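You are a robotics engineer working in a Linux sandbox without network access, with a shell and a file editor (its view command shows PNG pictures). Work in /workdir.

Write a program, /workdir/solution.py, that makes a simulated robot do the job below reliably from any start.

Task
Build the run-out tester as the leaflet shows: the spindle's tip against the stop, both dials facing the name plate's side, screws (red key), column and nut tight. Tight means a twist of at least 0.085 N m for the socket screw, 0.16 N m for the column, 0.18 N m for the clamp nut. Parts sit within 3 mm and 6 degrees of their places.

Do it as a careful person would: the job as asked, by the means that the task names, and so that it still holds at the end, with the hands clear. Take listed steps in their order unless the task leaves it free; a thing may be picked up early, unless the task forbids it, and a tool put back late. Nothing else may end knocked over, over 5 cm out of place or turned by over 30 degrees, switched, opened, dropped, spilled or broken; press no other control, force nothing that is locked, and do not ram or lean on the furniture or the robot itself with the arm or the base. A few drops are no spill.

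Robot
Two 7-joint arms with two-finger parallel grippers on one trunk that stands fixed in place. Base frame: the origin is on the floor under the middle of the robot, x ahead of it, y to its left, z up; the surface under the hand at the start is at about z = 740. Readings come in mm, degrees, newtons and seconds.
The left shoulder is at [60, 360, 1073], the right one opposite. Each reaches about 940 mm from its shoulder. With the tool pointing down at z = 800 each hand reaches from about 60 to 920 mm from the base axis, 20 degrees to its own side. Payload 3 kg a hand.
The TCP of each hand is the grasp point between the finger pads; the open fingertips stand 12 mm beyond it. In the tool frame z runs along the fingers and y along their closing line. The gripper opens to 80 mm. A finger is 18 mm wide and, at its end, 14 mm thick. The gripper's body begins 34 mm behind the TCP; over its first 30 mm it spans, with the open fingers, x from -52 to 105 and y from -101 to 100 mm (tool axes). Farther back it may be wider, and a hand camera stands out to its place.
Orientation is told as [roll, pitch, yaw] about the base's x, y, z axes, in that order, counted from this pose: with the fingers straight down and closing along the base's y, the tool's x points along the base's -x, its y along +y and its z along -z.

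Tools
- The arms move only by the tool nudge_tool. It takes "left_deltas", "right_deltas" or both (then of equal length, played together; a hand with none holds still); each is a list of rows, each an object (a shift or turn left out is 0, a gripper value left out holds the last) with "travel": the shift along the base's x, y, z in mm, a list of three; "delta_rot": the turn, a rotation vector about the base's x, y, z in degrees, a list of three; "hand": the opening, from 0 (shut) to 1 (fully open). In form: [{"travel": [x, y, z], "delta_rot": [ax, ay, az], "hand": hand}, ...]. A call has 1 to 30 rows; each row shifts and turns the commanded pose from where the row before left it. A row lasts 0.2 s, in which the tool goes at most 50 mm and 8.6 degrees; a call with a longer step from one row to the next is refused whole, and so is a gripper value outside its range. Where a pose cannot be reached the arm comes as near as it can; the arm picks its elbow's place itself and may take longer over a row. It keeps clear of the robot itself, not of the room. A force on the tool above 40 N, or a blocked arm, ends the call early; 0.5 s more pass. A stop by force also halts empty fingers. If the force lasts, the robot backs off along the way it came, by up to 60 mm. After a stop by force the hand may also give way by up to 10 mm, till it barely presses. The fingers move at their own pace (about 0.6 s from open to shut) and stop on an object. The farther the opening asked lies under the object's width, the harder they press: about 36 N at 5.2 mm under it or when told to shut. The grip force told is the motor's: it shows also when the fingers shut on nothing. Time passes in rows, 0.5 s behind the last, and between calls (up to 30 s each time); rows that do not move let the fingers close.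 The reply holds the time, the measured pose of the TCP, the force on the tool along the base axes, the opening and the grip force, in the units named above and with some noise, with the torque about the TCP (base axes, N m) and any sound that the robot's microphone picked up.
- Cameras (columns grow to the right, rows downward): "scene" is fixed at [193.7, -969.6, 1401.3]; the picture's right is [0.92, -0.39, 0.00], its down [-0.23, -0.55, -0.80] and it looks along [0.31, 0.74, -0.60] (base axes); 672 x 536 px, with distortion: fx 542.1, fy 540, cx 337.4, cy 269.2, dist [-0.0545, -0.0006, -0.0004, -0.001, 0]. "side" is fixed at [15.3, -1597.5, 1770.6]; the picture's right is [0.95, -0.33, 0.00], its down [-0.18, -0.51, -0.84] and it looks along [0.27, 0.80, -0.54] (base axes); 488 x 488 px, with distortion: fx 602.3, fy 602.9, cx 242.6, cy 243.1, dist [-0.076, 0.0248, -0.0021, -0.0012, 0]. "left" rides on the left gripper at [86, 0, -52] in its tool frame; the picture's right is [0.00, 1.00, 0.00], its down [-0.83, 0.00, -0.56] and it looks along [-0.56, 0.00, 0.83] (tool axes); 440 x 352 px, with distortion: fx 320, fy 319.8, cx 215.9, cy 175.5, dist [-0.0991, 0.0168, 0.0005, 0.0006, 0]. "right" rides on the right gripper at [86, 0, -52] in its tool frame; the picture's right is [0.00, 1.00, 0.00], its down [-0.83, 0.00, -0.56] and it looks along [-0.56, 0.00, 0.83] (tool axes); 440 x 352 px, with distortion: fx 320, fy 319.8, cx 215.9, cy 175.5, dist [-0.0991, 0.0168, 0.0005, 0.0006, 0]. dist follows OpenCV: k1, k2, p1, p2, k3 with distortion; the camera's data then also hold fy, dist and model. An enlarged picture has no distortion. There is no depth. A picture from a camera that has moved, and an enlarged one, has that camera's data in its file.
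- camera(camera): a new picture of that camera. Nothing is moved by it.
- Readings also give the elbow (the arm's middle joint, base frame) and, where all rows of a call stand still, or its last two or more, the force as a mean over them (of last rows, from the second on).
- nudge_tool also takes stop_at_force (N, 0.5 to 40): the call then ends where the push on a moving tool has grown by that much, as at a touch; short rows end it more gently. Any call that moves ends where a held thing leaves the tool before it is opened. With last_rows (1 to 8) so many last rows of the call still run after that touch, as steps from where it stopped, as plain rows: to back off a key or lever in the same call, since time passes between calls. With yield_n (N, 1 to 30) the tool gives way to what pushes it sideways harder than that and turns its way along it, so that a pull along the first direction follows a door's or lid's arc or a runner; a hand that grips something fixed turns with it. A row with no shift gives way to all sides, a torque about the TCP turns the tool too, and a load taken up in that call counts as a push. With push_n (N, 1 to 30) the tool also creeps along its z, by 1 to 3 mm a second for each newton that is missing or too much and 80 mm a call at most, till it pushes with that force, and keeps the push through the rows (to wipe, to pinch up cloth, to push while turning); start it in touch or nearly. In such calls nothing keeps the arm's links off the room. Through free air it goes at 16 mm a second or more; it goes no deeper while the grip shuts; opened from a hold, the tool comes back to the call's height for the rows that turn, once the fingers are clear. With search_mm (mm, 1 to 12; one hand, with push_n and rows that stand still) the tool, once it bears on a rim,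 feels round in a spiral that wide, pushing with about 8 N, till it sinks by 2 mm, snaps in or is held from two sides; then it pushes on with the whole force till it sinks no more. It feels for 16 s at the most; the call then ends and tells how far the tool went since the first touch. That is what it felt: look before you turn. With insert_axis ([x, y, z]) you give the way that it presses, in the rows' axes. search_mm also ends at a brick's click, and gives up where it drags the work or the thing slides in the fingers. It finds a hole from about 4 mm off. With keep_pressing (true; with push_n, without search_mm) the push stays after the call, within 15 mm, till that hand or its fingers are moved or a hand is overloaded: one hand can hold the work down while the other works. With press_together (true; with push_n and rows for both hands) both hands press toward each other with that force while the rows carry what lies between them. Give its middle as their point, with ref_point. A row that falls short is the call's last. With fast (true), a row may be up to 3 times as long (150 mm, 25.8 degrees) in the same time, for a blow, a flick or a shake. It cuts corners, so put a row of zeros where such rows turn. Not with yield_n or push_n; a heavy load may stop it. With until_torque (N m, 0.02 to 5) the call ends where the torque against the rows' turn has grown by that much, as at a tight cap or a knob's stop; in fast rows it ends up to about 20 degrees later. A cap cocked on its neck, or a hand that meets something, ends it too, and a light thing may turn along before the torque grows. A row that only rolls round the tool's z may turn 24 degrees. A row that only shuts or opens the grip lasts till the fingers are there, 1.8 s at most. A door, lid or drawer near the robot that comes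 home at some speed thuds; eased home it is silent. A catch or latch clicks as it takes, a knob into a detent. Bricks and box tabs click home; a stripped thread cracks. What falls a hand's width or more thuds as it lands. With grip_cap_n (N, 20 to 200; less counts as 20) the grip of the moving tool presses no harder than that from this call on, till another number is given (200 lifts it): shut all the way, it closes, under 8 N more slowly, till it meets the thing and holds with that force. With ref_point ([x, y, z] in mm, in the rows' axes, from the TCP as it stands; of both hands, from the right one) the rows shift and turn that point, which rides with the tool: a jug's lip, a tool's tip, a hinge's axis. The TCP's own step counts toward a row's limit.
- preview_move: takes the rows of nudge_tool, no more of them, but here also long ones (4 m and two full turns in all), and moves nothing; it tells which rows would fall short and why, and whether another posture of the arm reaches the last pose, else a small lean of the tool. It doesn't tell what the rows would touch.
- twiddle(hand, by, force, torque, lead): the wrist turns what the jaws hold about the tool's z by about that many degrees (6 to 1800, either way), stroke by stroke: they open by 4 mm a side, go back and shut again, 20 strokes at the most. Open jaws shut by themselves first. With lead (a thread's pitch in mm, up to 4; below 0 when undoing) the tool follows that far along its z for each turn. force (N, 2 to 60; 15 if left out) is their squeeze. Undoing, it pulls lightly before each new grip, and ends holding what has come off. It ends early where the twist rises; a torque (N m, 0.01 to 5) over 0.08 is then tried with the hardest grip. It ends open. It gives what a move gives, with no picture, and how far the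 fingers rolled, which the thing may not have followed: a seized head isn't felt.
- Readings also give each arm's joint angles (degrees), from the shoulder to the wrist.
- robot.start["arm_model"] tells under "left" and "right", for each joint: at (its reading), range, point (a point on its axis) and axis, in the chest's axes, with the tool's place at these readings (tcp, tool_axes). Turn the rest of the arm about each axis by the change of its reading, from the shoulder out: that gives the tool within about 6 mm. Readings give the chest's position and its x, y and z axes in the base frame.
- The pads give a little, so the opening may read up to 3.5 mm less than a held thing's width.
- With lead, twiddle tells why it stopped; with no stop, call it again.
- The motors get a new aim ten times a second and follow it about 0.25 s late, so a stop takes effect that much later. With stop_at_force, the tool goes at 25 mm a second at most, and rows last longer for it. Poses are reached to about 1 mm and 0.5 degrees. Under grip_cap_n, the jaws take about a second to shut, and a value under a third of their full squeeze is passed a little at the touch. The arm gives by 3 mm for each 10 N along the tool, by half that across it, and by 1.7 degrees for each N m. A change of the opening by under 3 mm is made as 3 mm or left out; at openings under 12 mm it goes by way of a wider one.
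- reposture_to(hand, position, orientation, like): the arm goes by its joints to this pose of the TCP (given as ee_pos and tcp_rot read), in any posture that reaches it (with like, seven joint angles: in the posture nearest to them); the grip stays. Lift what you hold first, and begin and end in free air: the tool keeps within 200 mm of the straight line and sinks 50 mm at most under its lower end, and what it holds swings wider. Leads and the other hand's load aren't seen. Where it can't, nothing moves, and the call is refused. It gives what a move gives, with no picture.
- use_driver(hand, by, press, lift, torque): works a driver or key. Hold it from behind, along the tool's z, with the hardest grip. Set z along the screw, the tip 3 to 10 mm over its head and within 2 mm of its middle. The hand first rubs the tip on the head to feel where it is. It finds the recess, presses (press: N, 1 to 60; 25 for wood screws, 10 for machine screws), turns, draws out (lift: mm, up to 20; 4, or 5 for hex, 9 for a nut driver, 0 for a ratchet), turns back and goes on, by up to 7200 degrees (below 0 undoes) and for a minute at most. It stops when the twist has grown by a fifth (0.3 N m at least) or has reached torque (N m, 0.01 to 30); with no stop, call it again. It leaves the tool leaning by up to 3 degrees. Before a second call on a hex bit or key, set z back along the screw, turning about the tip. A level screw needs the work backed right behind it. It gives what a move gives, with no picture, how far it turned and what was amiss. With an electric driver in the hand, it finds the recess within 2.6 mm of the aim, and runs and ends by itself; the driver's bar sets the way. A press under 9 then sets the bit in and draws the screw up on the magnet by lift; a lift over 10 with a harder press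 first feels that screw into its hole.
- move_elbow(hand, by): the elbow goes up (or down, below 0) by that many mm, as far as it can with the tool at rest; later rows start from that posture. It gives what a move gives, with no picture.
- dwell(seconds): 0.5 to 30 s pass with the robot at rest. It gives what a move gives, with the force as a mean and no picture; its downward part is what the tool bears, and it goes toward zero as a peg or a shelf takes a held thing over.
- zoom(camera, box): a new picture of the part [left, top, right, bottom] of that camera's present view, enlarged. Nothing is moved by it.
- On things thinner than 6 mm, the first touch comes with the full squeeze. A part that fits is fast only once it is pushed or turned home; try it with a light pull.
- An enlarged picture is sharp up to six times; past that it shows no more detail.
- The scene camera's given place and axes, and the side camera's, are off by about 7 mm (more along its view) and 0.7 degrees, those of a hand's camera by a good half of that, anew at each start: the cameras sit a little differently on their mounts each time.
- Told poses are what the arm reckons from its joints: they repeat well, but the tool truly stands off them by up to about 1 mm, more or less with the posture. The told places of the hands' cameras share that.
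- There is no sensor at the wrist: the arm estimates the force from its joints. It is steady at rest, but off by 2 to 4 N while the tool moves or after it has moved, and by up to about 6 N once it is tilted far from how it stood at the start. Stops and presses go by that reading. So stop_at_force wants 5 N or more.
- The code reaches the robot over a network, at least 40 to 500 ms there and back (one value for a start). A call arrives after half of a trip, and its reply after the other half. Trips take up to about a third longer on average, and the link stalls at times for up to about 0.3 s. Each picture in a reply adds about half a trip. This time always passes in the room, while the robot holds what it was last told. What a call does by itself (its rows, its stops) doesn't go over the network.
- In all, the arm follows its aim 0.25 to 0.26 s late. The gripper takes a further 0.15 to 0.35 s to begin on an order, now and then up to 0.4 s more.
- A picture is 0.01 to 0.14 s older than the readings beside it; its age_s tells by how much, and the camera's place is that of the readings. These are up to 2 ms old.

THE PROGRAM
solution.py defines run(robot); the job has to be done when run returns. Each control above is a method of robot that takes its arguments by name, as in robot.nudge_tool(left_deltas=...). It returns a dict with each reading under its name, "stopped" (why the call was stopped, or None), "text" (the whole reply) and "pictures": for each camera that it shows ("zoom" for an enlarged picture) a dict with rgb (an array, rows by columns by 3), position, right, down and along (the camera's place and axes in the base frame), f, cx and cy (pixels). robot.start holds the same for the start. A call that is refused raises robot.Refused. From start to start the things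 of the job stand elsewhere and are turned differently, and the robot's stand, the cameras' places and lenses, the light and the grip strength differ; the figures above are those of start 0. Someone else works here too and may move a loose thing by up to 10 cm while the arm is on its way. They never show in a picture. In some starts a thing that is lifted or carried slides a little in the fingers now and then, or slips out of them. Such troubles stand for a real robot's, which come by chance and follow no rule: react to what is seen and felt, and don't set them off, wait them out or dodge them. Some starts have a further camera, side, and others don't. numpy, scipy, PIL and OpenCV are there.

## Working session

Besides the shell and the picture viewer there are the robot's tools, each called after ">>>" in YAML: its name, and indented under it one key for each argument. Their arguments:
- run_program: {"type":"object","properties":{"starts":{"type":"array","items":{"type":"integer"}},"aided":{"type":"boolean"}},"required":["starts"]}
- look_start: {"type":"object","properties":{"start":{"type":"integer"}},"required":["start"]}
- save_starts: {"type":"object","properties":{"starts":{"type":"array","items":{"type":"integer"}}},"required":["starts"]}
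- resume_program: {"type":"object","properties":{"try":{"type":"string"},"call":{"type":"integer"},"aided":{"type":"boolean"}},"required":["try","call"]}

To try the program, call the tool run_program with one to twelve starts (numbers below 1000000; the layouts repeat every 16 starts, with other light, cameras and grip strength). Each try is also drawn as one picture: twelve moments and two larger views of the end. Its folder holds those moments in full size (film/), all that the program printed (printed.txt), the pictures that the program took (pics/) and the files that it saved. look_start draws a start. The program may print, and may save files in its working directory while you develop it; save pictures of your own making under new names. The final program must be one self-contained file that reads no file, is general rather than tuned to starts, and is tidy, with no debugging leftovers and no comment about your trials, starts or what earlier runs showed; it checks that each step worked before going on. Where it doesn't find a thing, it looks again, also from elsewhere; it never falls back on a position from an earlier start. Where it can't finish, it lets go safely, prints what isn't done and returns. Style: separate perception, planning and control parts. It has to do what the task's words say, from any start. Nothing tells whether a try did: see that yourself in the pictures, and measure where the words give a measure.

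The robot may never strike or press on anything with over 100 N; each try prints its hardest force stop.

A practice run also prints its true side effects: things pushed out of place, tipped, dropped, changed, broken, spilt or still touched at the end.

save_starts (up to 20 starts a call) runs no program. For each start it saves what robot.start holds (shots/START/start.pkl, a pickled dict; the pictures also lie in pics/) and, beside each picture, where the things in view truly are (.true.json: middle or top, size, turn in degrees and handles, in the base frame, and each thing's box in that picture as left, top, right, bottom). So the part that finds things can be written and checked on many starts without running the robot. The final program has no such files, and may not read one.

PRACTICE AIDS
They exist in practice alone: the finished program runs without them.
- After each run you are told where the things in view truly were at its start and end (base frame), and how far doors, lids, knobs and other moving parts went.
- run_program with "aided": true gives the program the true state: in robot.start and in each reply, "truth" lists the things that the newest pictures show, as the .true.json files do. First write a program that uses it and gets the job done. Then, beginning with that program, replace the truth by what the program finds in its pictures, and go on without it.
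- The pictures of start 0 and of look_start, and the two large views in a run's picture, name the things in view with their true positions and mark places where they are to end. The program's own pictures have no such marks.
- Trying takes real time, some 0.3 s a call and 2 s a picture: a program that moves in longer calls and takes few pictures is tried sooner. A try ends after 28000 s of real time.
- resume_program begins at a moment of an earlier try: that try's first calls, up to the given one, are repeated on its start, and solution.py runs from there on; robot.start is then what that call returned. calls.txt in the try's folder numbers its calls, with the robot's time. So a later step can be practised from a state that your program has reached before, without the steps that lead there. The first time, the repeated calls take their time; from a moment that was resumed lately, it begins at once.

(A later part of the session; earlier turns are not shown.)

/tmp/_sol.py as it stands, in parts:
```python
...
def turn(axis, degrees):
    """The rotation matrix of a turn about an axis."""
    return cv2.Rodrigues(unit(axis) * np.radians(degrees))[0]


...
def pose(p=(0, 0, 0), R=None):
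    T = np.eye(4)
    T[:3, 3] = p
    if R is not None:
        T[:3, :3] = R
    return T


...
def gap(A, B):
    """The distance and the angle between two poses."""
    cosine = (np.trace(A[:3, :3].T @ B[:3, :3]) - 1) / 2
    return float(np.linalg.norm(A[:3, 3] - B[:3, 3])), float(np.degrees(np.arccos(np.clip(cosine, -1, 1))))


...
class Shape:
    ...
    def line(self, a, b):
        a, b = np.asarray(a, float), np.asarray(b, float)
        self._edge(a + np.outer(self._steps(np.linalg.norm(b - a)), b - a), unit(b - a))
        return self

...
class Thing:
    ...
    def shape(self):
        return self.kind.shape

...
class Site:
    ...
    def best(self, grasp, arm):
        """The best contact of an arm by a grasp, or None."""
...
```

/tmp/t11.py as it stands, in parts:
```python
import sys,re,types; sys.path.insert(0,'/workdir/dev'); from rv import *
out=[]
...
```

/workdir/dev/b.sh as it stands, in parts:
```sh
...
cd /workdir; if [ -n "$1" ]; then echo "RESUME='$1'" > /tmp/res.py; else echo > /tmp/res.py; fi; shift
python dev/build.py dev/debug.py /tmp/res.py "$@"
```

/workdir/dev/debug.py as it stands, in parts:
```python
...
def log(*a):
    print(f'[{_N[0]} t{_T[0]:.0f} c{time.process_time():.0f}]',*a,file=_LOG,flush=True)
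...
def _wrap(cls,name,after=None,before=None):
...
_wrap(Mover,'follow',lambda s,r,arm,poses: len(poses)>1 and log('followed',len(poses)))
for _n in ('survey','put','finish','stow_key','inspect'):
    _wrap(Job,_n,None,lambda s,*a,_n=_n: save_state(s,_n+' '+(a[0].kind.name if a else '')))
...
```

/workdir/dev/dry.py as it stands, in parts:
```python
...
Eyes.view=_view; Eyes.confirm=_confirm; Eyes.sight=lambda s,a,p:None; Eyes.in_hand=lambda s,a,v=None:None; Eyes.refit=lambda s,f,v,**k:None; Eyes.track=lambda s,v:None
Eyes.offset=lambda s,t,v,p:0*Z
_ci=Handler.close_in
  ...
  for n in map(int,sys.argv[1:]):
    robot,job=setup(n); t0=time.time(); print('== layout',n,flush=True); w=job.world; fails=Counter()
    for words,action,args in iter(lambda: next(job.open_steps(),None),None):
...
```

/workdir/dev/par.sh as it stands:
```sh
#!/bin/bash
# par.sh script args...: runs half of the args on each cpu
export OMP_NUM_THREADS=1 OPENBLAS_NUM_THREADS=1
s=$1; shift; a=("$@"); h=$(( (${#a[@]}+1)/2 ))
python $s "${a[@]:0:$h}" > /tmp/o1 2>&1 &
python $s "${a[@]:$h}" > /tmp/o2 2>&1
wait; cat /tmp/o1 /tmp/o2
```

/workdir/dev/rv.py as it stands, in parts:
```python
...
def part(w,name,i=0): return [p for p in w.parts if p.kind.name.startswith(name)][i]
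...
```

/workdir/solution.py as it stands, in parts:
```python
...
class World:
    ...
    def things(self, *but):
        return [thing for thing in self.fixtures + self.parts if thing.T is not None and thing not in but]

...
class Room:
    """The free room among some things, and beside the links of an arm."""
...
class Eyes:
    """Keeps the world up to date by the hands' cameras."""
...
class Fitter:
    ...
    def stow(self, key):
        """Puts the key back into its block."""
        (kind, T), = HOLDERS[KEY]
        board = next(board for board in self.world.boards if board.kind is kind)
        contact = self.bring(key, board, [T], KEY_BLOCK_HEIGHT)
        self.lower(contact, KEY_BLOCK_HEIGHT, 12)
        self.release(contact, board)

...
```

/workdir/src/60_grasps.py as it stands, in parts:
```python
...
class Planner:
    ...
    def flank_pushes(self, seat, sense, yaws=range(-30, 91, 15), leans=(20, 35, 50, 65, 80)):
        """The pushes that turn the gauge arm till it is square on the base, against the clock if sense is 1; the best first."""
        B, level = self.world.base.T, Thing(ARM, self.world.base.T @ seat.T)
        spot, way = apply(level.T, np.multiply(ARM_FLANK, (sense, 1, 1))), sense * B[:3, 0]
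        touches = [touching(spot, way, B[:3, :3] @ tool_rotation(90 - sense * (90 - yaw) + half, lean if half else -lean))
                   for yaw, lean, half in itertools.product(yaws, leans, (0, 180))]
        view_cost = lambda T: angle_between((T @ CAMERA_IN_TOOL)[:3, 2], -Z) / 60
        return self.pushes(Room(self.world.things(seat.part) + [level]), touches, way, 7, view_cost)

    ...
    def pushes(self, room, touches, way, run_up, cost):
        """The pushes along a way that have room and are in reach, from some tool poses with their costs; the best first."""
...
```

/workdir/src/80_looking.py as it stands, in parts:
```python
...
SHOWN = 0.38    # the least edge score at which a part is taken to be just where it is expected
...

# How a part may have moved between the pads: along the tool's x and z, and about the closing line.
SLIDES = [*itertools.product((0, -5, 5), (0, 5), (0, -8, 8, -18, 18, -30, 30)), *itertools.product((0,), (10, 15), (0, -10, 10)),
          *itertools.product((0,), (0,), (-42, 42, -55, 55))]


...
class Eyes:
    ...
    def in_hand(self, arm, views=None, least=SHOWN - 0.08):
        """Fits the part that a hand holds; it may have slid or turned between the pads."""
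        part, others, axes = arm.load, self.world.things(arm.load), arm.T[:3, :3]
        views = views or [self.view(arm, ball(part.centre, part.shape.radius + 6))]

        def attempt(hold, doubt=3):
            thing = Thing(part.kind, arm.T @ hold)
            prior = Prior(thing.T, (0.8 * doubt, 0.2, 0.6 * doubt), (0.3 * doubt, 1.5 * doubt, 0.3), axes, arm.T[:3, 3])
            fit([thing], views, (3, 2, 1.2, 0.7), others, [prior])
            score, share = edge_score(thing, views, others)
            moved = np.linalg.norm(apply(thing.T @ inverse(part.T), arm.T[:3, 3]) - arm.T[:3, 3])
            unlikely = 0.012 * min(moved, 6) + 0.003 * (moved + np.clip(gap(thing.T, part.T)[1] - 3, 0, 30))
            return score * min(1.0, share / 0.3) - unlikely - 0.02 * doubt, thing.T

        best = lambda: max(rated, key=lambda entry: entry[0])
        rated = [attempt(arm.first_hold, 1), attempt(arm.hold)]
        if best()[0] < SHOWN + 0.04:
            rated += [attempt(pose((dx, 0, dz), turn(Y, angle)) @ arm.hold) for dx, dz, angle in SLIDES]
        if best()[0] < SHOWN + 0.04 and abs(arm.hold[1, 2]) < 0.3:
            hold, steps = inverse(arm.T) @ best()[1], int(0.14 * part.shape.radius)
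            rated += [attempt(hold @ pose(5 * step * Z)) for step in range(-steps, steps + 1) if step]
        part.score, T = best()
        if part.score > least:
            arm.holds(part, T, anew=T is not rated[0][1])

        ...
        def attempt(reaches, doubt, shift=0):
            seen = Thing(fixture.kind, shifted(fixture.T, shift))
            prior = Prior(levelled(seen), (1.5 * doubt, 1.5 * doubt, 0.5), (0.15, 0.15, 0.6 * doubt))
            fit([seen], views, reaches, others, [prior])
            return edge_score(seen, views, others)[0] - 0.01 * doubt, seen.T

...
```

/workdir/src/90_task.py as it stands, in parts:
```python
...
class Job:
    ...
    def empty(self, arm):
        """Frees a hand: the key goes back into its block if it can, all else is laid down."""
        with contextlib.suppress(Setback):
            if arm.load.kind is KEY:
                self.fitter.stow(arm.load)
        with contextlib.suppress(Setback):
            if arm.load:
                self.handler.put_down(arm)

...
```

View /tmp/m.png

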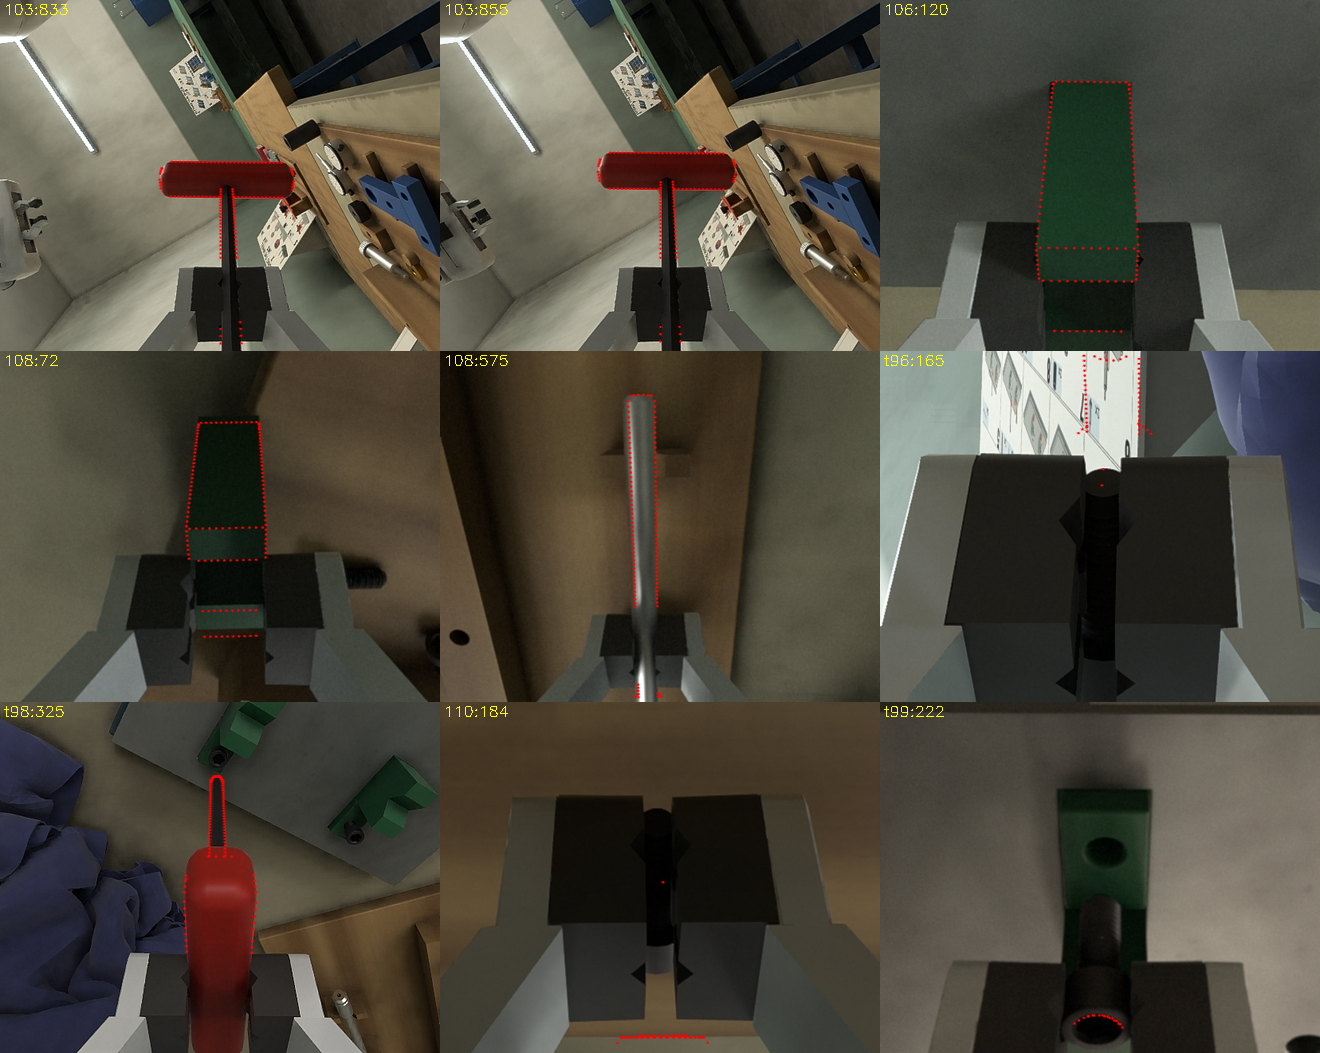

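```bash
cd /workdir && cat > /tmp/e3.py <<'E'
import sys; sys.path.insert(0,'/workdir/dev'); from edit import sub
sub('src/80_looking.py',
('''# How a part may have moved between the pads: along the tool's x and z, and about the closing line.
SLIDES = [*itertools.product((0, -5, 5), (0, 5), (0, -8, 8, -18, 18, -30, 30)), *itertools.product((0,), (10, 15), (0, -10, 10)),
          *itertools.product((0,), (0,), (-42, 42, -55, 55))]
''','''# How a part may have moved between the pads: along the tool's x and z, and about the closing line.
SLIDES = [*itertools.product((0, -5, 5), (0, 5), (0, -8, 8, -18, 18, -30, 30))]
FAR_SLIDES = [*itertools.product((0,), (10, 15, 20), (0, -10, 10)), *itertools.product((0,), (0,), (-42, 42, -55, 55))]
'''),
('''0.003 * (moved + np.clip(gap(thing.T, part.T)[1] - 3, 0, 30))''','''0.002 * moved + 0.003 * np.clip(gap(thing.T, part.T)[1] - 3, 0, 25)'''),
('''            rated += [attempt(pose((dx, 0, dz), turn(Y, angle)) @ arm.hold) for dx, dz, angle in SLIDES]
        if best()[0] < SHOWN + 0.04 and abs(arm.hold[1, 2]) < 0.3:
''','''            rated += [attempt(pose((dx, 0, dz), turn(Y, angle)) @ arm.hold) for dx, dz, angle in SLIDES + FAR_SLIDES * large]
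        if best()[0] < SHOWN + 0.04 and large and abs(arm.hold[1, 2]) < 0.3:
'''),
('''        best = lambda: max(rated, key=lambda entry: entry[0])
''','''        best, large = lambda: max(rated, key=lambda entry: entry[0]), bool(part.shape.radius > 16)
'''),
('''        """Fits the part that a hand holds; it may have slid or turned between the pads."""''',
'''        """Fits the part that a hand holds; it may have slid or turned between the pads, a large one far."""'''))
E
python /tmp/e3.py; sed -i 's/^Eyes.offset=lambda s,t,v,p:0\*Z/Eyes.offset=lambda s,t,v,p:0*Z\n_sk=Eyes.skew\ndef skew(s,seat,arm=None):\n    if arm is None:\n        a=s.arm_for(seat.part.centre); s.go_and_see(a,apply(seat.part.T,some(ARM.shape.spots[0],30)),240,but=(seat.part,)); s.k=getattr(s,"k",0)+1; return {1:2,2:-2,3:2 if LAY[0]%2 else -2}.get(s.k,0)\n    return 0\nEyes.skew=skew; LAY=[0]/' dev/dry.py; sed -i 's/    robot,job=setup(n); t0=time.time()/    LAY[0]=n; robot,job=setup(n); t0=time.time()/' dev/dry.py
python - <<'E'
import sys; sys.path.insert(0,'/workdir/dev'); from edit import sub
sub('dev/debug.py',("for _n in ('survey','put','finish','stow_key','inspect'):","_wrap(Eyes,'skew',lambda s,r,seat,arm=None: log('skew',round(r,2),f'{seat.part.score:.2f}',arm and arm.force.round(1)))\nfor _n in ('survey','put','finish','stow_key','square_up','inspect'):"))
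E
(python /tmp/t11.py 103 106 108 96 > /tmp/a.txt 2>&1 & python /tmp/t11.py 110 116 99 98 > /tmp/b.txt 2>&1; wait); cat /tmp/a.txt /tmp/b.txt | cut -c1-120 | grep -v calls
```

```text
103 787 key 0.35 -> 0.35 [3.1 0.  0.8] 5
103 833 key 0.13 -> 0.41 [-4.3  0.6 34.3] 46
103 837 key 0.07 -> 0.37 [-4.1  0.5 34.1] 45
103 855 key 0.13 -> 0.4 [-1.6  0.6 33.6] 51
103 859 key 0.06 -> 0.37 [-1.2  0.6 33.3] 51
103 959 key 0.4 -> 0.58 [-4.8  0.2 -0.5] 4
106 120 vee block 0.41 -> 0.48 [ 0.1 -0.  10.3] 0
108 72 vee block 0.35 -> 0.58 [ 0.1 -0.  19.2] 1
108 78 vee block 0.37 -> 0.62 [-0.5  0.1 18.2] 0
108 575 spindle 0.43 -> 0.52 [-1.4  0.1 12.2] 4
110 281 key 0.42 -> 0.58 [ 2.4 -0.2  3. ] 4
110 555 key 0.38 -> 0.5 [0.5 0.1 2. ] 20
110 561 key 0.43 -> 0.46 [-2.9 -0.5  6.8] 1
116 587 key 0.38 -> 0.45 [-3.2  0.1  9.3] 4
116 1258 dial 0.41 -> 0.36 [-4.  -0.6  2.1] 2
98 325 key 0.42 -> 0.45 [-3.   0.   8.4] 1
```

```bash
cd /workdir && C=12 timeout 575 dev/par.sh dev/dry.py $(seq 0 15) > /tmp/dry.txt; grep -i "fail\|could\|not done\|error\|Trace" /tmp/dry.txt | cut -c1-200 | sort | uniq -c | head -20; grep -c "sim " /tmp/dry.txt; grep steady /tmp/dry.txt | cut -c1-90 | head -20
```

```text
     16    FAIL check the finished tester: the gauge arm has turned @
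16
   steady 2s left 90.0 right lean72 c0.7 camz1.0
   steady 1s left 97.5 right lean72 c2.7 camz1.0
   steady 2s right 82.5 left lean62 c0.7 camz0.9
   steady 3s left 90.0 right lean62 c0.6 camz0.9
   steady 4s left 120.0 right lean82 c1.8 camz1.0
   steady 1s right 67.5 left lean52 c0.8 camz0.8
   steady 2s right 82.5 left lean62 c0.7 camz0.9
   steady 2s left 45.0 right lean62 c0.7 camz0.9
   steady 2s left 75.0 right lean62 c0.5 camz0.9
   steady 4s right 112.5 left lean82 c1.3 camz1.0
   steady 3s right 67.5 left lean62 c0.6 camz0.9
   steady 3s right 67.5 left lean52 c0.5 camz0.8
   steady 2s left 97.5 right lean72 c2.1 camz1.0
   steady 3s left 67.5 right lean62 c1.1 camz0.9
   steady 3s right 112.5 left lean82 c1.6 camz1.0
   steady 3s right 112.5 left lean82 c1.2 camz1.0
```

```bash
cd /workdir && python - <<'E'
import sys; sys.path.insert(0,'/workdir/dev'); from edit import sub
sub('src/60_grasps.py',('[:3, 2], -Z) / 60\n        return self.pushes(Room(self.world.things(seat.part) + [level])','[:3, 2], -Z) / 120\n        return self.pushes(Room(self.world.things(seat.part) + [level])'))
sub('src/90_task.py',('''                self.fitter.stow(arm.load)
''','''                self.fitter.stow(arm.load)
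                self.key_out = False
'''))
E
rm -rf /tmp/src_044; cp -r src /tmp/src_044; C=12 timeout 200 dev/par.sh dev/dry.py 7 12 | grep -i "fail\|error\|Trace\|sim \|steady" | cut -c1-150; dev/b.sh ""; python -m pyflakes solution.py 2>/dev/null | head
```

```text
   steady 2s left 45.0 right lean62 c0.5 camz0.9
   FAIL check the finished tester: the gauge arm has turned @
   sim 1354s calls 842 pics 125 repost 114 cpu 48
   steady 2s left 97.5 right lean72 c1.8 camz1.0
   FAIL check the finished tester: the gauge arm has turned @
   sim 1298s calls 748 pics 125 repost 116 cpu 95
3809 lines
```

>>> run_program:
  starts: [114,115,118,119,120,122,124,125,127,133]

```text
start 114: the program ran to its end; ended at 1796 s after 1111 calls; force stops 0; side effects: none; picture: runs/044_start114/film.png
truly, at the start (base frame, mm): tester base middle [450.0, 22.0, 751.0], turned 127.0 degrees; vee block middle [593.0, 346.0, 747.0], turned 23.0 degrees; vee block middle [380.0, 380.0, 767.0], turned -25.0 degrees; end stop middle [430.0, 291.0, 782.0], turned -91.0 degrees; guide rod middle [429.0, 231.0, 800.0], turned -91.0 degrees; test spindle middle [515.0, 315.0, 770.0], turned 38.0 degrees; height sleeve middle [566.0, -176.0, 775.0], turned -130.0 degrees; gauge arm middle [322.0, -213.0, 766.0], turned 180.0 degrees; thrust washer middle [257.0, -133.0, 751.0], turned 114.0 degrees; dial indicator middle [595.0, -347.0, 758.0], turned 178.0 degrees; dial indicator middle [436.0, -400.0, 761.0], turned 46.0 degrees; socket screw middle [443.0, 431.0, 754.0], turned 105.0 degrees; socket screw middle [474.0, 384.0, 754.0], turned 72.0 degrees; column middle [487.0, -414.0, 756.0], turned -145.0 degrees; clamp nut middle [289.0, -316.0, 760.0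], turned -51.0 degrees; run-out tester leaflet middle [796.0, -282.0, 873.0], turned -90.0 degrees
truly, at the end (base frame, mm): tester base middle [450.0, 22.0, 751.0], turned 127.0 degrees; vee block middle [507.0, 2.0, 774.0], turned 127.0 degrees; vee block middle [454.0, 73.0, 774.0], turned 126.0 degrees; end stop middle [511.0, -23.0, 774.0], turned -144.0 degrees; guide rod middle [443.0, 9.0, 798.0], turned 115.0 degrees; test spindle middle [466.0, 38.0, 790.0], turned -143.0 degrees; height sleeve middle [415.0, -11.0, 799.0], turned 82.0 degrees; gauge arm middle [441.0, 8.0, 830.0], turned 127.0 degrees; thrust washer middle [415.0, -11.0, 840.0], turned -65.0 degrees; dial indicator middle [458.0, 49.0, 842.0], turned 128.0 degrees; dial indicator middle [485.0, 13.0, 842.0], turned 128.0 degrees; socket screw middle [469.0, 83.0, 762.0], turned 137.0 degrees; socket screw middle [521.0, 12.0, 762.0], turned -105.0 degrees; column middle [415.0, -11.0, 803.0], turned -41.0 degrees; clamp nut middle [415.0, -11.0, 854.0], turned 79.0 degrees
Could not put in the sleeve: the sleeve did not go in.
Could not put in the washer: the washer did not go in.
Could not put in the washer: the washer did not go in.
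Could not check the finished tester: the gauge arm has turned.
The run-out tester is built.

start 115: the program ran to its end; ended at 1675 s after 1038 calls; force stops 1, the hardest at 40 N; side effects: none; picture: runs/044_start115/film.png
truly, at the start (base frame, mm): tester base middle [383.0, -37.0, 751.0], turned 88.0 degrees; vee block middle [468.0, 422.0, 763.0], turned -154.0 degrees; vee block middle [285.0, 228.0, 767.0], turned -16.0 degrees; end stop middle [442.0, 242.0, 782.0], turned -93.0 degrees; guide rod middle [439.0, 182.0, 800.0], turned -93.0 degrees; test spindle middle [528.0, 263.0, 770.0], turned 40.0 degrees; height sleeve middle [530.0, -156.0, 754.0], turned -176.0 degrees; gauge arm middle [343.0, -288.0, 766.0], turned -175.0 degrees; thrust washer middle [388.0, -371.0, 754.0], turned -95.0 degrees; dial indicator middle [495.0, -267.0, 759.0], turned 51.0 degrees; dial indicator middle [544.0, -444.0, 759.0], turned 41.0 degrees; socket screw middle [421.0, 352.0, 754.0], turned 169.0 degrees; socket screw middle [489.0, 291.0, 754.0], turned 3.0 degrees; column middle [401.0, -426.0, 761.0], turned -12.0 degrees; clamp nut middle [329.0, -468.0, 760.0], turned 158.0 degrees; navy work t-shirt middle [692.0, 53.0, 784.0], its own corners (two of the hem, then the upper outer ends) [[598.0, 44.0, 743.0], [702.0, 71.0, 742.0], [611.0, -76.0, 752.0], [623.0, 112.0, 741.0]], the middle of its top edge [802.0, 20.0, 745.0], 12% lying open
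truly, at the end (base frame, mm): tester base middle [383.0, -36.0, 751.0], turned 88.0 degrees; vee block middle [415.0, -88.0, 774.0], turned 88.0 degrees; vee block middle [418.0, 0.0, 774.0], turned 88.0 degrees; end stop middle [402.0, -110.0, 774.0], turned -97.0 degrees; guide rod middle [368.0, -42.0, 798.0], turned -59.0 degrees; test spindle middle [405.0, -34.0, 790.0], turned 178.0 degrees; height sleeve middle [334.0, -41.0, 799.0], turned -31.0 degrees; gauge arm middle [367.0, -41.0, 830.0], turned 88.0 degrees; thrust washer middle [334.0, -40.0, 840.0], turned 171.0 degrees; dial indicator middle [406.0, -20.0, 842.0], turned 88.0 degrees; dial indicator middle [404.0, -66.0, 842.0], turned 88.0 degrees; socket screw middle [435.0, 0.0, 762.0], turned -6.0 degrees; column middle [335.0, -41.0, 803.0], turned 139.0 degrees; clamp nut middle [335.0, -41.0, 854.0], turned 37.0 degrees
The run-out tester is built.

start 118: the program ran to its end; ended at 1699 s after 1073 calls; force stops 0; side effects: none; picture: runs/044_start118/film.png
truly, at the start (base frame, mm): tester base middle [561.0, -5.0, 751.0], turned -175.0 degrees; vee block middle [389.0, 191.0, 767.0], turned 57.0 degrees; vee block middle [539.0, 463.0, 767.0], turned 18.0 degrees; end stop middle [542.0, 299.0, 782.0], turned -83.0 degrees; guide rod middle [549.0, 239.0, 800.0], turned -83.0 degrees; test spindle middle [623.0, 334.0, 770.0], turned -174.0 degrees; height sleeve middle [483.0, -406.0, 775.0], turned -61.0 degrees; gauge arm middle [423.0, -260.0, 766.0], turned 180.0 degrees; thrust washer middle [370.0, -134.0, 744.0], turned 105.0 degrees; dial indicator middle [686.0, -302.0, 756.0], turned 105.0 degrees; dial indicator middle [359.0, -254.0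, 760.0], turned 114.0 degrees; socket screw middle [574.0, 392.0, 754.0], turned 134.0 degrees; socket screw middle [470.0, 326.0, 754.0], turned -163.0 degrees; column middle [563.0, -435.0, 761.0], turned -122.0 degrees; clamp nut middle [386.0, -385.0, 760.0], turned -22.0 degrees; red tee key middle [435.0, 225.0, 806.0], turned -83.0 degrees
truly, at the end (base frame, mm): tester base middle [559.0, -6.0, 751.0], turned -176.0 degrees; vee block middle [519.0, 24.0, 774.0], turned -176.0 degrees; vee block middle [606.0, 31.0, 774.0], turned -176.0 degrees; end stop middle [630.0, 22.0, 774.0], turned 105.0 degrees; guide rod middle [566.0, -20.0, 798.0], turned 174.0 degrees; test spindle middle [555.0, 16.0, 790.0], turned -86.0 degrees; height sleeve middle [569.0, -53.0, 799.0], turned 49.0 degrees; gauge arm middle [566.0, -21.0, 830.0], turned -176.0 degrees; thrust washer middle [568.0, -54.0, 840.0], turned 118.0 degrees; dial indicator middle [587.0, 19.0, 842.0], turned -176.0 degrees; dial indicator middle [541.0, 15.0, 842.0], turned -176.0 degrees; socket screw middle [517.0, 42.0, 762.0], turned -171.0 degrees; socket screw middle [605.0, 49.0, 762.0], turned 176.0 degrees; column middle [569.0, -53.0, 803.0], turned -113.0 degrees; clamp nut middle [569.0, -53.0, 854.0], turned 106.0 degrees
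Could not put in the column: the column was missed.
Could not put in the column: the column was missed.
Could not put in the clamp nut: the clamp nut is not where it was.
Could not put in the dial: the dial has slipped out.
The run-out tester is built.

start 119: the program ran to its end; ended at 1498 s after 1000 calls; force stops 0; side effects: none; picture: runs/044_start119/film.png
truly, at the start (base frame, mm): tester base middle [579.0, 47.0, 751.0], turned -95.0 degrees; vee block middle [465.0, 305.0, 767.0], turned 2.0 degrees; vee block middle [530.0, 408.0, 767.0], turned -58.0 degrees; end stop middle [639.0, 333.0, 782.0], turned -93.0 degrees; guide rod middle [636.0, 273.0, 800.0], turned -93.0 degrees; test spindle middle [725.0, 354.0, 770.0], turned 43.0 degrees; height sleeve middle [456.0, -370.0, 775.0], turned -82.0 degrees; gauge arm middle [524.0, -193.0, 766.0], turned 178.0 degrees; thrust washer middle [657.0, -258.0, 754.0], turned 22.0 degrees; dial indicator middle [500.0, -321.0, 759.0], turned 31.0 degrees; dial indicator middle [532.0, -370.0, 759.0], turned -39.0 degrees; socket screw middle [653.0, 485.0, 754.0], turned 127.0 degrees; socket screw middle [588.0, 428.0, 754.0], turned -165.0 degrees; column middle [688.0, -348.0, 761.0], turned 155.0 degrees; clamp nut middle [591.0, -334.0, 760.0], turned 111.0 degrees; red tee key middle [521.0, 279.0, 806.0], turned -93.0 degrees
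truly, at the end (base frame, mm): tester base middle [579.0, 47.0, 751.0], turned -95.0 degrees; vee block middle [542.0, 12.0, 774.0], turned -94.0 degrees; vee block middle [549.0, 100.0, 774.0], turned -95.0 degrees; end stop middle [562.0, 122.0, 774.0], turned 171.0 degrees; guide rod middle [593.0, 52.0, 798.0], turned -104.0 degrees; test spindle middle [556.0, 46.0, 790.0], turned 175.0 degrees; height sleeve middle [627.0, 49.0, 799.0], turned -34.0 degrees; gauge arm middle [595.0, 51.0, 830.0], turned -94.0 degrees; thrust washer middle [628.0, 49.0, 840.0], turned -168.0 degrees; dial indicator middle [559.0, 77.0, 842.0], turned -94.0 degrees; dial indicator middle [555.0, 31.0, 842.0], turned -94.0 degrees; socket screw middle [525.0, 13.0, 762.0], turned 55.0 degrees; socket screw middle [532.0, 101.0, 762.0], turned 114.0 degrees; column middle [627.0, 49.0, 803.0], turned 168.0 degrees; clamp nut middle [627.0, 49.0, 854.0], turned 95.0 degrees
The run-out tester is built.

start 120: the program ran to its end; ended at 1701 s after 1015 calls; force stops 0; side effects: none; picture: runs/044_start120/film.png
truly, at the start (base frame, mm): tester base middle [527.0, -5.0, 751.0], turned 99.0 degrees; vee block middle [608.0, 386.0, 767.0], turned -1.0 degrees; vee block middle [352.0, 289.0, 765.0], turned 55.0 degrees; end stop middle [541.0, 284.0, 782.0], turned -97.0 degrees; guide rod middle [534.0, 225.0, 800.0], turned -97.0 degrees; test spindle middle [628.0, 299.0, 770.0], turned 35.0 degrees; height sleeve middle [684.0, -331.0, 765.0], turned 112.0 degrees; gauge arm middle [424.0, -226.0, 766.0], turned -179.0 degrees; thrust washer middle [347.0, -364.0, 749.0], turned -56.0 degrees; dial indicator middle [714.0, -276.0, 749.0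], turned 35.0 degrees; dial indicator middle [375.0, -236.0, 764.0], turned 82.0 degrees; socket screw middle [506.0, 364.0, 754.0], turned -129.0 degrees; socket screw middle [514.0, 332.0, 754.0], turned -33.0 degrees; column middle [501.0, -350.0, 761.0], turned 143.0 degrees; clamp nut middle [425.0, -360.0, 760.0], turned -90.0 degrees; red tee key middle [420.0, 238.0, 806.0], turned -97.0 degrees
truly, at the end (base frame, mm): tester base middle [525.0, -4.0, 751.0], turned 98.0 degrees; vee block middle [566.0, -49.0, 774.0], turned 98.0 degrees; vee block middle [553.0, 38.0, 774.0], turned 98.0 degrees; end stop middle [558.0, -73.0, 774.0], turned 177.0 degrees; guide rod middle [512.0, -12.0, 798.0], turned 109.0 degrees; test spindle middle [547.0, 2.0, 790.0], turned -172.0 degrees; height sleeve middle [479.0, -17.0, 799.0], turned -106.0 degrees; gauge arm middle [511.0, -12.0, 830.0], turned 98.0 degrees; thrust washer middle [478.0, -17.0, 840.0], turned -41.0 degrees; dial indicator middle [545.0, 16.0, 842.0], turned 97.0 degrees; dial indicator middle [552.0, -30.0, 842.0], turned 98.0 degrees; socket screw middle [583.0, -47.0, 762.0], turned -47.0 degrees; socket screw middle [570.0, 40.0, 762.0], turned -70.0 degrees; column middle [479.0, -17.0, 803.0], turned -11.0 degrees; clamp nut middle [479.0, -17.0, 854.0], turned -147.0 degrees
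Could not put in the socket screw: the socket screw is not where it was.
Could not put in the column: the column was missed.
The run-out tester is built.

start 122: the program ran to its end; ended at 1804 s after 1221 calls; force stops 1, the hardest at 40 N; side effects: none; picture: runs/044_start122/film.png
truly, at the start (base frame, mm): tester base middle [437.0, -49.0, 751.0], turned -146.0 degrees; vee block middle [367.0, 374.0, 767.0], turned -74.0 degrees; vee block middle [578.0, 308.0, 763.0], turned 78.0 degrees; end stop middle [432.0, 248.0, 782.0], turned -87.0 degrees; guide rod middle [435.0, 188.0, 800.0], turned -87.0 degrees; test spindle middle [516.0, 278.0, 770.0], turned 109.0 degrees; height sleeve middle [274.0, -370.0, 775.0], turned -44.0 degrees; gauge arm middle [317.0, -289.0, 766.0], turned 176.0 degrees; thrust washer middle [421.0, -479.0, 754.0], turned 44.0 degrees; dial indicator middle [273.0, -154.0, 749.0], turned 149.0 degrees; dial indicator middle [457.0, -392.0, 764.0], turned 18.0 degrees; socket screw middle [446.0, 387.0, 754.0], turned 31.0 degrees; socket screw middle [350.0, 289.0, 754.0], turned -115.0 degrees; column middle [476.0, -426.0, 761.0], turned 17.0 degrees; clamp nut middle [360.0, -397.0, 760.0], turned -57.0 degrees; gauge board middle [405.0, -349.0, 768.0], turned -94.0 degrees
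truly, at the end (base frame, mm): tester base middle [438.0, -48.0, 751.0], turned -146.0 degrees; vee block middle [461.0, 8.0, 774.0], turned -146.0 degrees; vee block middle [388.0, -42.0, 774.0], turned -146.0 degrees; end stop middle [486.0, 10.0, 774.0], turned 128.0 degrees; guide rod middle [451.0, -57.0, 798.0], turned 45.0 degrees; test spindle middle [423.0, -32.0, 790.0], turned 124.0 degrees; height sleeve middle [470.0, -85.0, 799.0], turned 20.0 degrees; gauge arm middle [451.0, -58.0, 830.0], turned -146.0 degrees; thrust washer middle [470.0, -85.0, 840.0], turned 92.0 degrees; dial indicator middle [411.0, -39.0, 842.0], turned -146.0 degrees; dial indicator middle [449.0, -14.0, 842.0], turned -146.0 degrees; socket screw middle [378.0, -27.0, 762.0], turned 50.0 degrees; socket screw middle [451.0, 22.0, 762.0], turned 141.0 degrees; column middle [470.0, -85.0, 803.0], turned -44.0 degrees; clamp nut middle [470.0, -85.0, 854.0], turned 158.0 degrees
Could not put in the socket screw: the socket screw has slipped out.
Could not put in the sleeve: the sleeve has slipped out.
The run-out tester is built.

start 124: the program ran to its end; ended at 1942 s after 1209 calls; force stops 0; side effects: none; picture: runs/044_start124/film.png
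truly, at the start (base frame, mm): tester base middle [449.0, 22.0, 751.0], turned -12.0 degrees; vee block middle [621.0, 354.0, 763.0], turned 53.0 degrees; vee block middle [542.0, 437.0, 767.0], turned -69.0 degrees; end stop middle [478.0, 277.0, 782.0], turned -87.0 degrees; guide rod middle [481.0, 217.0, 800.0], turned -87.0 degrees; test spindle middle [561.0, 307.0, 770.0], turned 37.0 degrees; height sleeve middle [485.0, -115.0, 754.0], turned 3.0 degrees; gauge arm middle [354.0, -225.0, 766.0], turned 179.0 degrees; thrust washer middle [513.0, -243.0, 754.0], turned 43.0 degrees; dial indicator middle [595.0, -327.0, 759.0], turned -16.0 degrees; dial indicator middle [593.0, -152.0, 763.0], turned -107.0 degrees; socket screw middle [527.0, 397.0, 754.0], turned -20.0 degrees; column middle [404.0, -479.0, 751.0], turned -58.0 degrees; clamp nut middle [389.0, -351.0, 760.0], turned 13.0 degrees; run-out tester leaflet middle [806.0, -333.0, 873.0], turned -92.0 degrees; red tee key middle [366.0, 211.0, 806.0], turned -87.0 degrees
truly, at the end (base frame, mm): tester base middle [449.0, 22.0, 751.0], turned -12.0 degrees; vee block middle [394.0, -1.0, 774.0], turned -12.0 degrees; vee block middle [480.0, -18.0, 774.0], turned -12.0 degrees; end stop middle [374.0, 15.0, 774.0], turned -97.0 degrees; guide rod middle [447.0, 37.0, 798.0], turned -47.0 degrees; test spindle middle [448.0, 0.0, 790.0], turned 79.0 degrees; height sleeve middle [453.0, 70.0, 799.0], turned -10.0 degrees; gauge arm middle [447.0, 38.0, 830.0], turned -11.0 degrees; thrust washer middle [453.0, 71.0, 840.0], turned 121.0 degrees; dial indicator middle [418.0, 5.0, 842.0], turned -12.0 degrees; dial indicator middle [463.0, -3.0, 842.0], turned -12.0 degrees; socket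 screw middle [390.0, -18.0, 762.0], turned 140.0 degrees; socket screw middle [476.0, -36.0, 762.0], turned -172.0 degrees; column middle [453.0, 70.0, 803.0], turned 173.0 degrees; clamp nut middle [453.0, 70.0, 854.0], turned 114.0 degrees
Could not put in the vee block: the vee block has slipped out.
Could not put in the column: the column has slipped out.
Could not put in the column: the column has slipped out.
Could not put in the gauge arm: the gauge arm did not go in.
Could not put in the dial: the dial has slipped out.
The run-out tester is built.

start 125: the program ran to its end; ended at 1908 s after 1092 calls; force stops 0; side effects: none; picture: runs/044_start125/film.png
truly, at the start (base frame, mm): tester base middle [457.0, 20.0, 751.0], turned -14.0 degrees; vee block middle [479.0, 357.0, 767.0], turned 167.0 degrees; vee block middle [387.0, 460.0, 767.0], turned -147.0 degrees; end stop middle [435.0, 297.0, 782.0], turned -95.0 degrees; guide rod middle [429.0, 238.0, 800.0], turned -95.0 degrees; test spindle middle [522.0, 314.0, 770.0], turned 33.0 degrees; height sleeve middle [471.0, -198.0, 775.0], turned -26.0 degrees; gauge arm middle [340.0, -206.0, 766.0], turned 176.0 degrees; thrust washer middle [445.0, -422.0, 744.0], turned 79.0 degrees; dial indicator middle [621.0, -309.0, 749.0], turned 171.0 degrees; dial indicator middle [475.0, -352.0, 759.0], turned 17.0 degrees; socket screw middle [517.0, 457.0, 744.0], turned -83.0 degrees; socket screw middle [467.0, 409.0, 754.0], turned 179.0 degrees; column middle [530.0, -481.0, 751.0], turned 93.0 degrees; clamp nut middle [330.0, -376.0, 760.0], turned -23.0 degrees; gauge board middle [428.0, -266.0, 768.0], turned -94.0 degrees
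truly, at the end (base frame, mm): tester base middle [457.0, 21.0, 751.0], turned -14.0 degrees; vee block middle [401.0, 0.0, 774.0], turned -14.0 degrees; vee block middle [486.0, -21.0, 774.0], turned -14.0 degrees; end stop middle [381.0, 17.0, 774.0], turned 66.0 degrees; guide rod middle [455.0, 36.0, 798.0], turned 65.0 degrees; test spindle middle [455.0, -1.0, 790.0], turned 76.0 degrees; height sleeve middle [463.0, 69.0, 799.0], turned 4.0 degrees; gauge arm middle [455.0, 37.0, 830.0], turned -15.0 degrees; thrust washer middle [464.0, 69.0, 840.0], turned 62.0 degrees; dial indicator middle [468.0, -5.0, 842.0], turned -14.0 degrees; dial indicator middle [424.0, 6.0, 842.0], turned -15.0 degrees; socket screw middle [397.0, -17.0, 762.0], turned 90.0 degrees; socket screw middle [482.0, -38.0, 762.0], turned 129.0 degrees; column middle [463.0, 69.0, 803.0], turned -68.0 degrees; clamp nut middle [463.0, 69.0, 854.0], turned -112.0 degrees
The run-out tester is built.

start 127: the program ran to its end; ended at 1903 s after 1183 calls; force stops 1, the hardest at 40 N; side effects: none; picture: runs/044_start127/film.png
truly, at the start (base frame, mm): tester base middle [485.0, -37.0, 751.0], turned 141.0 degrees; vee block middle [402.0, 296.0, 767.0], turned -157.0 degrees; vee block middle [303.0, 360.0, 767.0], turned -139.0 degrees; end stop middle [492.0, 222.0, 782.0], turned -88.0 degrees; guide rod middle [495.0, 162.0, 800.0], turned -88.0 degrees; test spindle middle [576.0, 250.0, 770.0], turned 45.0 degrees; height sleeve middle [599.0, -327.0, 775.0], turned 146.0 degrees; gauge arm middle [371.0, -271.0, 766.0], turned 176.0 degrees; thrust washer middle [605.0, -404.0, 754.0], turned -65.0 degrees; dial indicator middle [279.0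, -157.0, 749.0], turned 110.0 degrees; dial indicator middle [563.0, -460.0, 759.0], turned -116.0 degrees; socket screw middle [530.0, 336.0, 754.0], turned 86.0 degrees; column middle [445.0, -451.0, 759.0], turned -173.0 degrees; clamp nut middle [343.0, -469.0, 755.0], turned -44.0 degrees; navy work t-shirt middle [742.0, 53.0, 784.0], its own corners (two of the hem, then the upper outer ends) [[648.0, 44.0, 743.0], [752.0, 71.0, 742.0], [661.0, -76.0, 752.0], [673.0, 112.0, 741.0]], the middle of its top edge [852.0, 20.0, 745.0], 12% lying open; red tee key middle [380.0, 157.0, 806.0], turned -88.0 degrees
truly, at the end (base frame, mm): tester base middle [485.0, -37.0, 751.0], turned 141.0 degrees; vee block middle [545.0, -43.0, 774.0], turned 141.0 degrees; vee block middle [477.0, 12.0, 774.0], turned 141.0 degrees; end stop middle [555.0, -66.0, 774.0], turned -125.0 degrees; guide rod middle [480.0, -52.0, 798.0], turned 152.0 degrees; test spindle middle [497.0, -19.0, 790.0], turned -129.0 degrees; height sleeve middle [459.0, -78.0, 799.0], turned -43.0 degrees; gauge arm middle [479.0, -53.0, 830.0], turned 141.0 degrees; thrust washer middle [459.0, -79.0, 840.0], turned -176.0 degrees; dial indicator middle [521.0, -38.0, 842.0], turned 141.0 degrees; dial indicator middle [486.0, -9.0, 842.0], turned 141.0 degrees; socket screw middle [487.0, 26.0, 762.0], turned 1.0 degrees; socket screw middle [556.0, -29.0, 762.0], turned 23.0 degrees; column middle [459.0, -78.0, 803.0], turned -169.0 degrees; clamp nut middle [459.0, -78.0, 854.0], turned 87.0 degrees
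Could not tighten the socket screw: the key does not turn the screw.
Could not put the key back: the key did not go in.
The run-out tester is built.

start 133: the program ran to its end; ended at 3002 s after 1668 calls; force stops 0; side effects: none; picture: runs/044_start133/film.png
truly, at the start (base frame, mm): tester base middle [425.0, 64.0, 751.0], turned -59.0 degrees; vee block middle [339.0, 422.0, 767.0], turned 3.0 degrees; vee block middle [356.0, 503.0, 767.0], turned -55.0 degrees; end stop middle [471.0, 347.0, 782.0], turned -93.0 degrees; guide rod middle [468.0, 287.0, 800.0], turned -93.0 degrees; test spindle middle [557.0, 367.0, 770.0], turned 39.0 degrees; height sleeve middle [436.0, -410.0, 754.0], turned 4.0 degrees; gauge arm middle [366.0, -178.0, 766.0], turned -180.0 degrees; thrust washer middle [490.0, -106.0, 754.0], turned -95.0 degrees; dial indicator middle [427.0, -274.0, 759.0], turned -21.0 degrees; dial indicator middle [538.0, -350.0, 759.0], turned -155.0 degrees; socket screw middle [524.0, 462.0, 754.0], turned 86.0 degrees; socket screw middle [525.0, 430.0, 754.0], turned 1.0 degrees; column middle [478.0, -311.0, 807.0], turned -90.0 degrees; clamp nut middle [305.0, -379.0, 754.0], turned 123.0 degrees; red tee key middle [353.0, 292.0, 806.0], turned -93.0 degrees
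truly, at the end (base frame, mm): tester base middle [424.0, 63.0, 751.0], turned -58.0 degrees; vee block middle [416.0, 13.0, 774.0], turned -58.0 degrees; vee block middle [369.0, 88.0, 774.0], turned -58.0 degrees; end stop middle [367.0, 114.0, 774.0], turned 28.0 degrees; guide rod middle [433.0, 75.0, 798.0], turned 102.0 degrees; test spindle middle [407.0, 50.0, 790.0], turned 32.0 degrees; height sleeve middle [462.0, 93.0, 799.0], turned -74.0 degrees; gauge arm middle [434.0, 77.0, 828.0], turned -58.0 degrees; thrust washer middle [461.0, 93.0, 841.0], turned 115.0 degrees; dial indicator middle [427.0, -274.0, 759.0], turned -21.0 degrees; dial indicator middle [538.0, -350.0, 759.0], turned -155.0 degrees; socket screw middle [400.0, 4.0, 762.0], turned 128.0 degrees; socket screw middle [354.0, 79.0, 762.0], turned 155.0 degrees; column middle [461.0, 93.0, 803.0], turned -13.0 degrees; clamp nut middle [305.0, -379.0, 754.0], turned 123.0 degrees; gauge board middle [458.0, -231.0, 768.0], turned -90.0 degrees
Could not put in the socket screw: the socket screw has slipped out.
Could not put in the gauge arm: the gauge arm has slipped out.
Could not put in the clamp nut: the clamp nut was not found.
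Could not put in the clamp nut: the clamp nut was not found.
ABORTED
```

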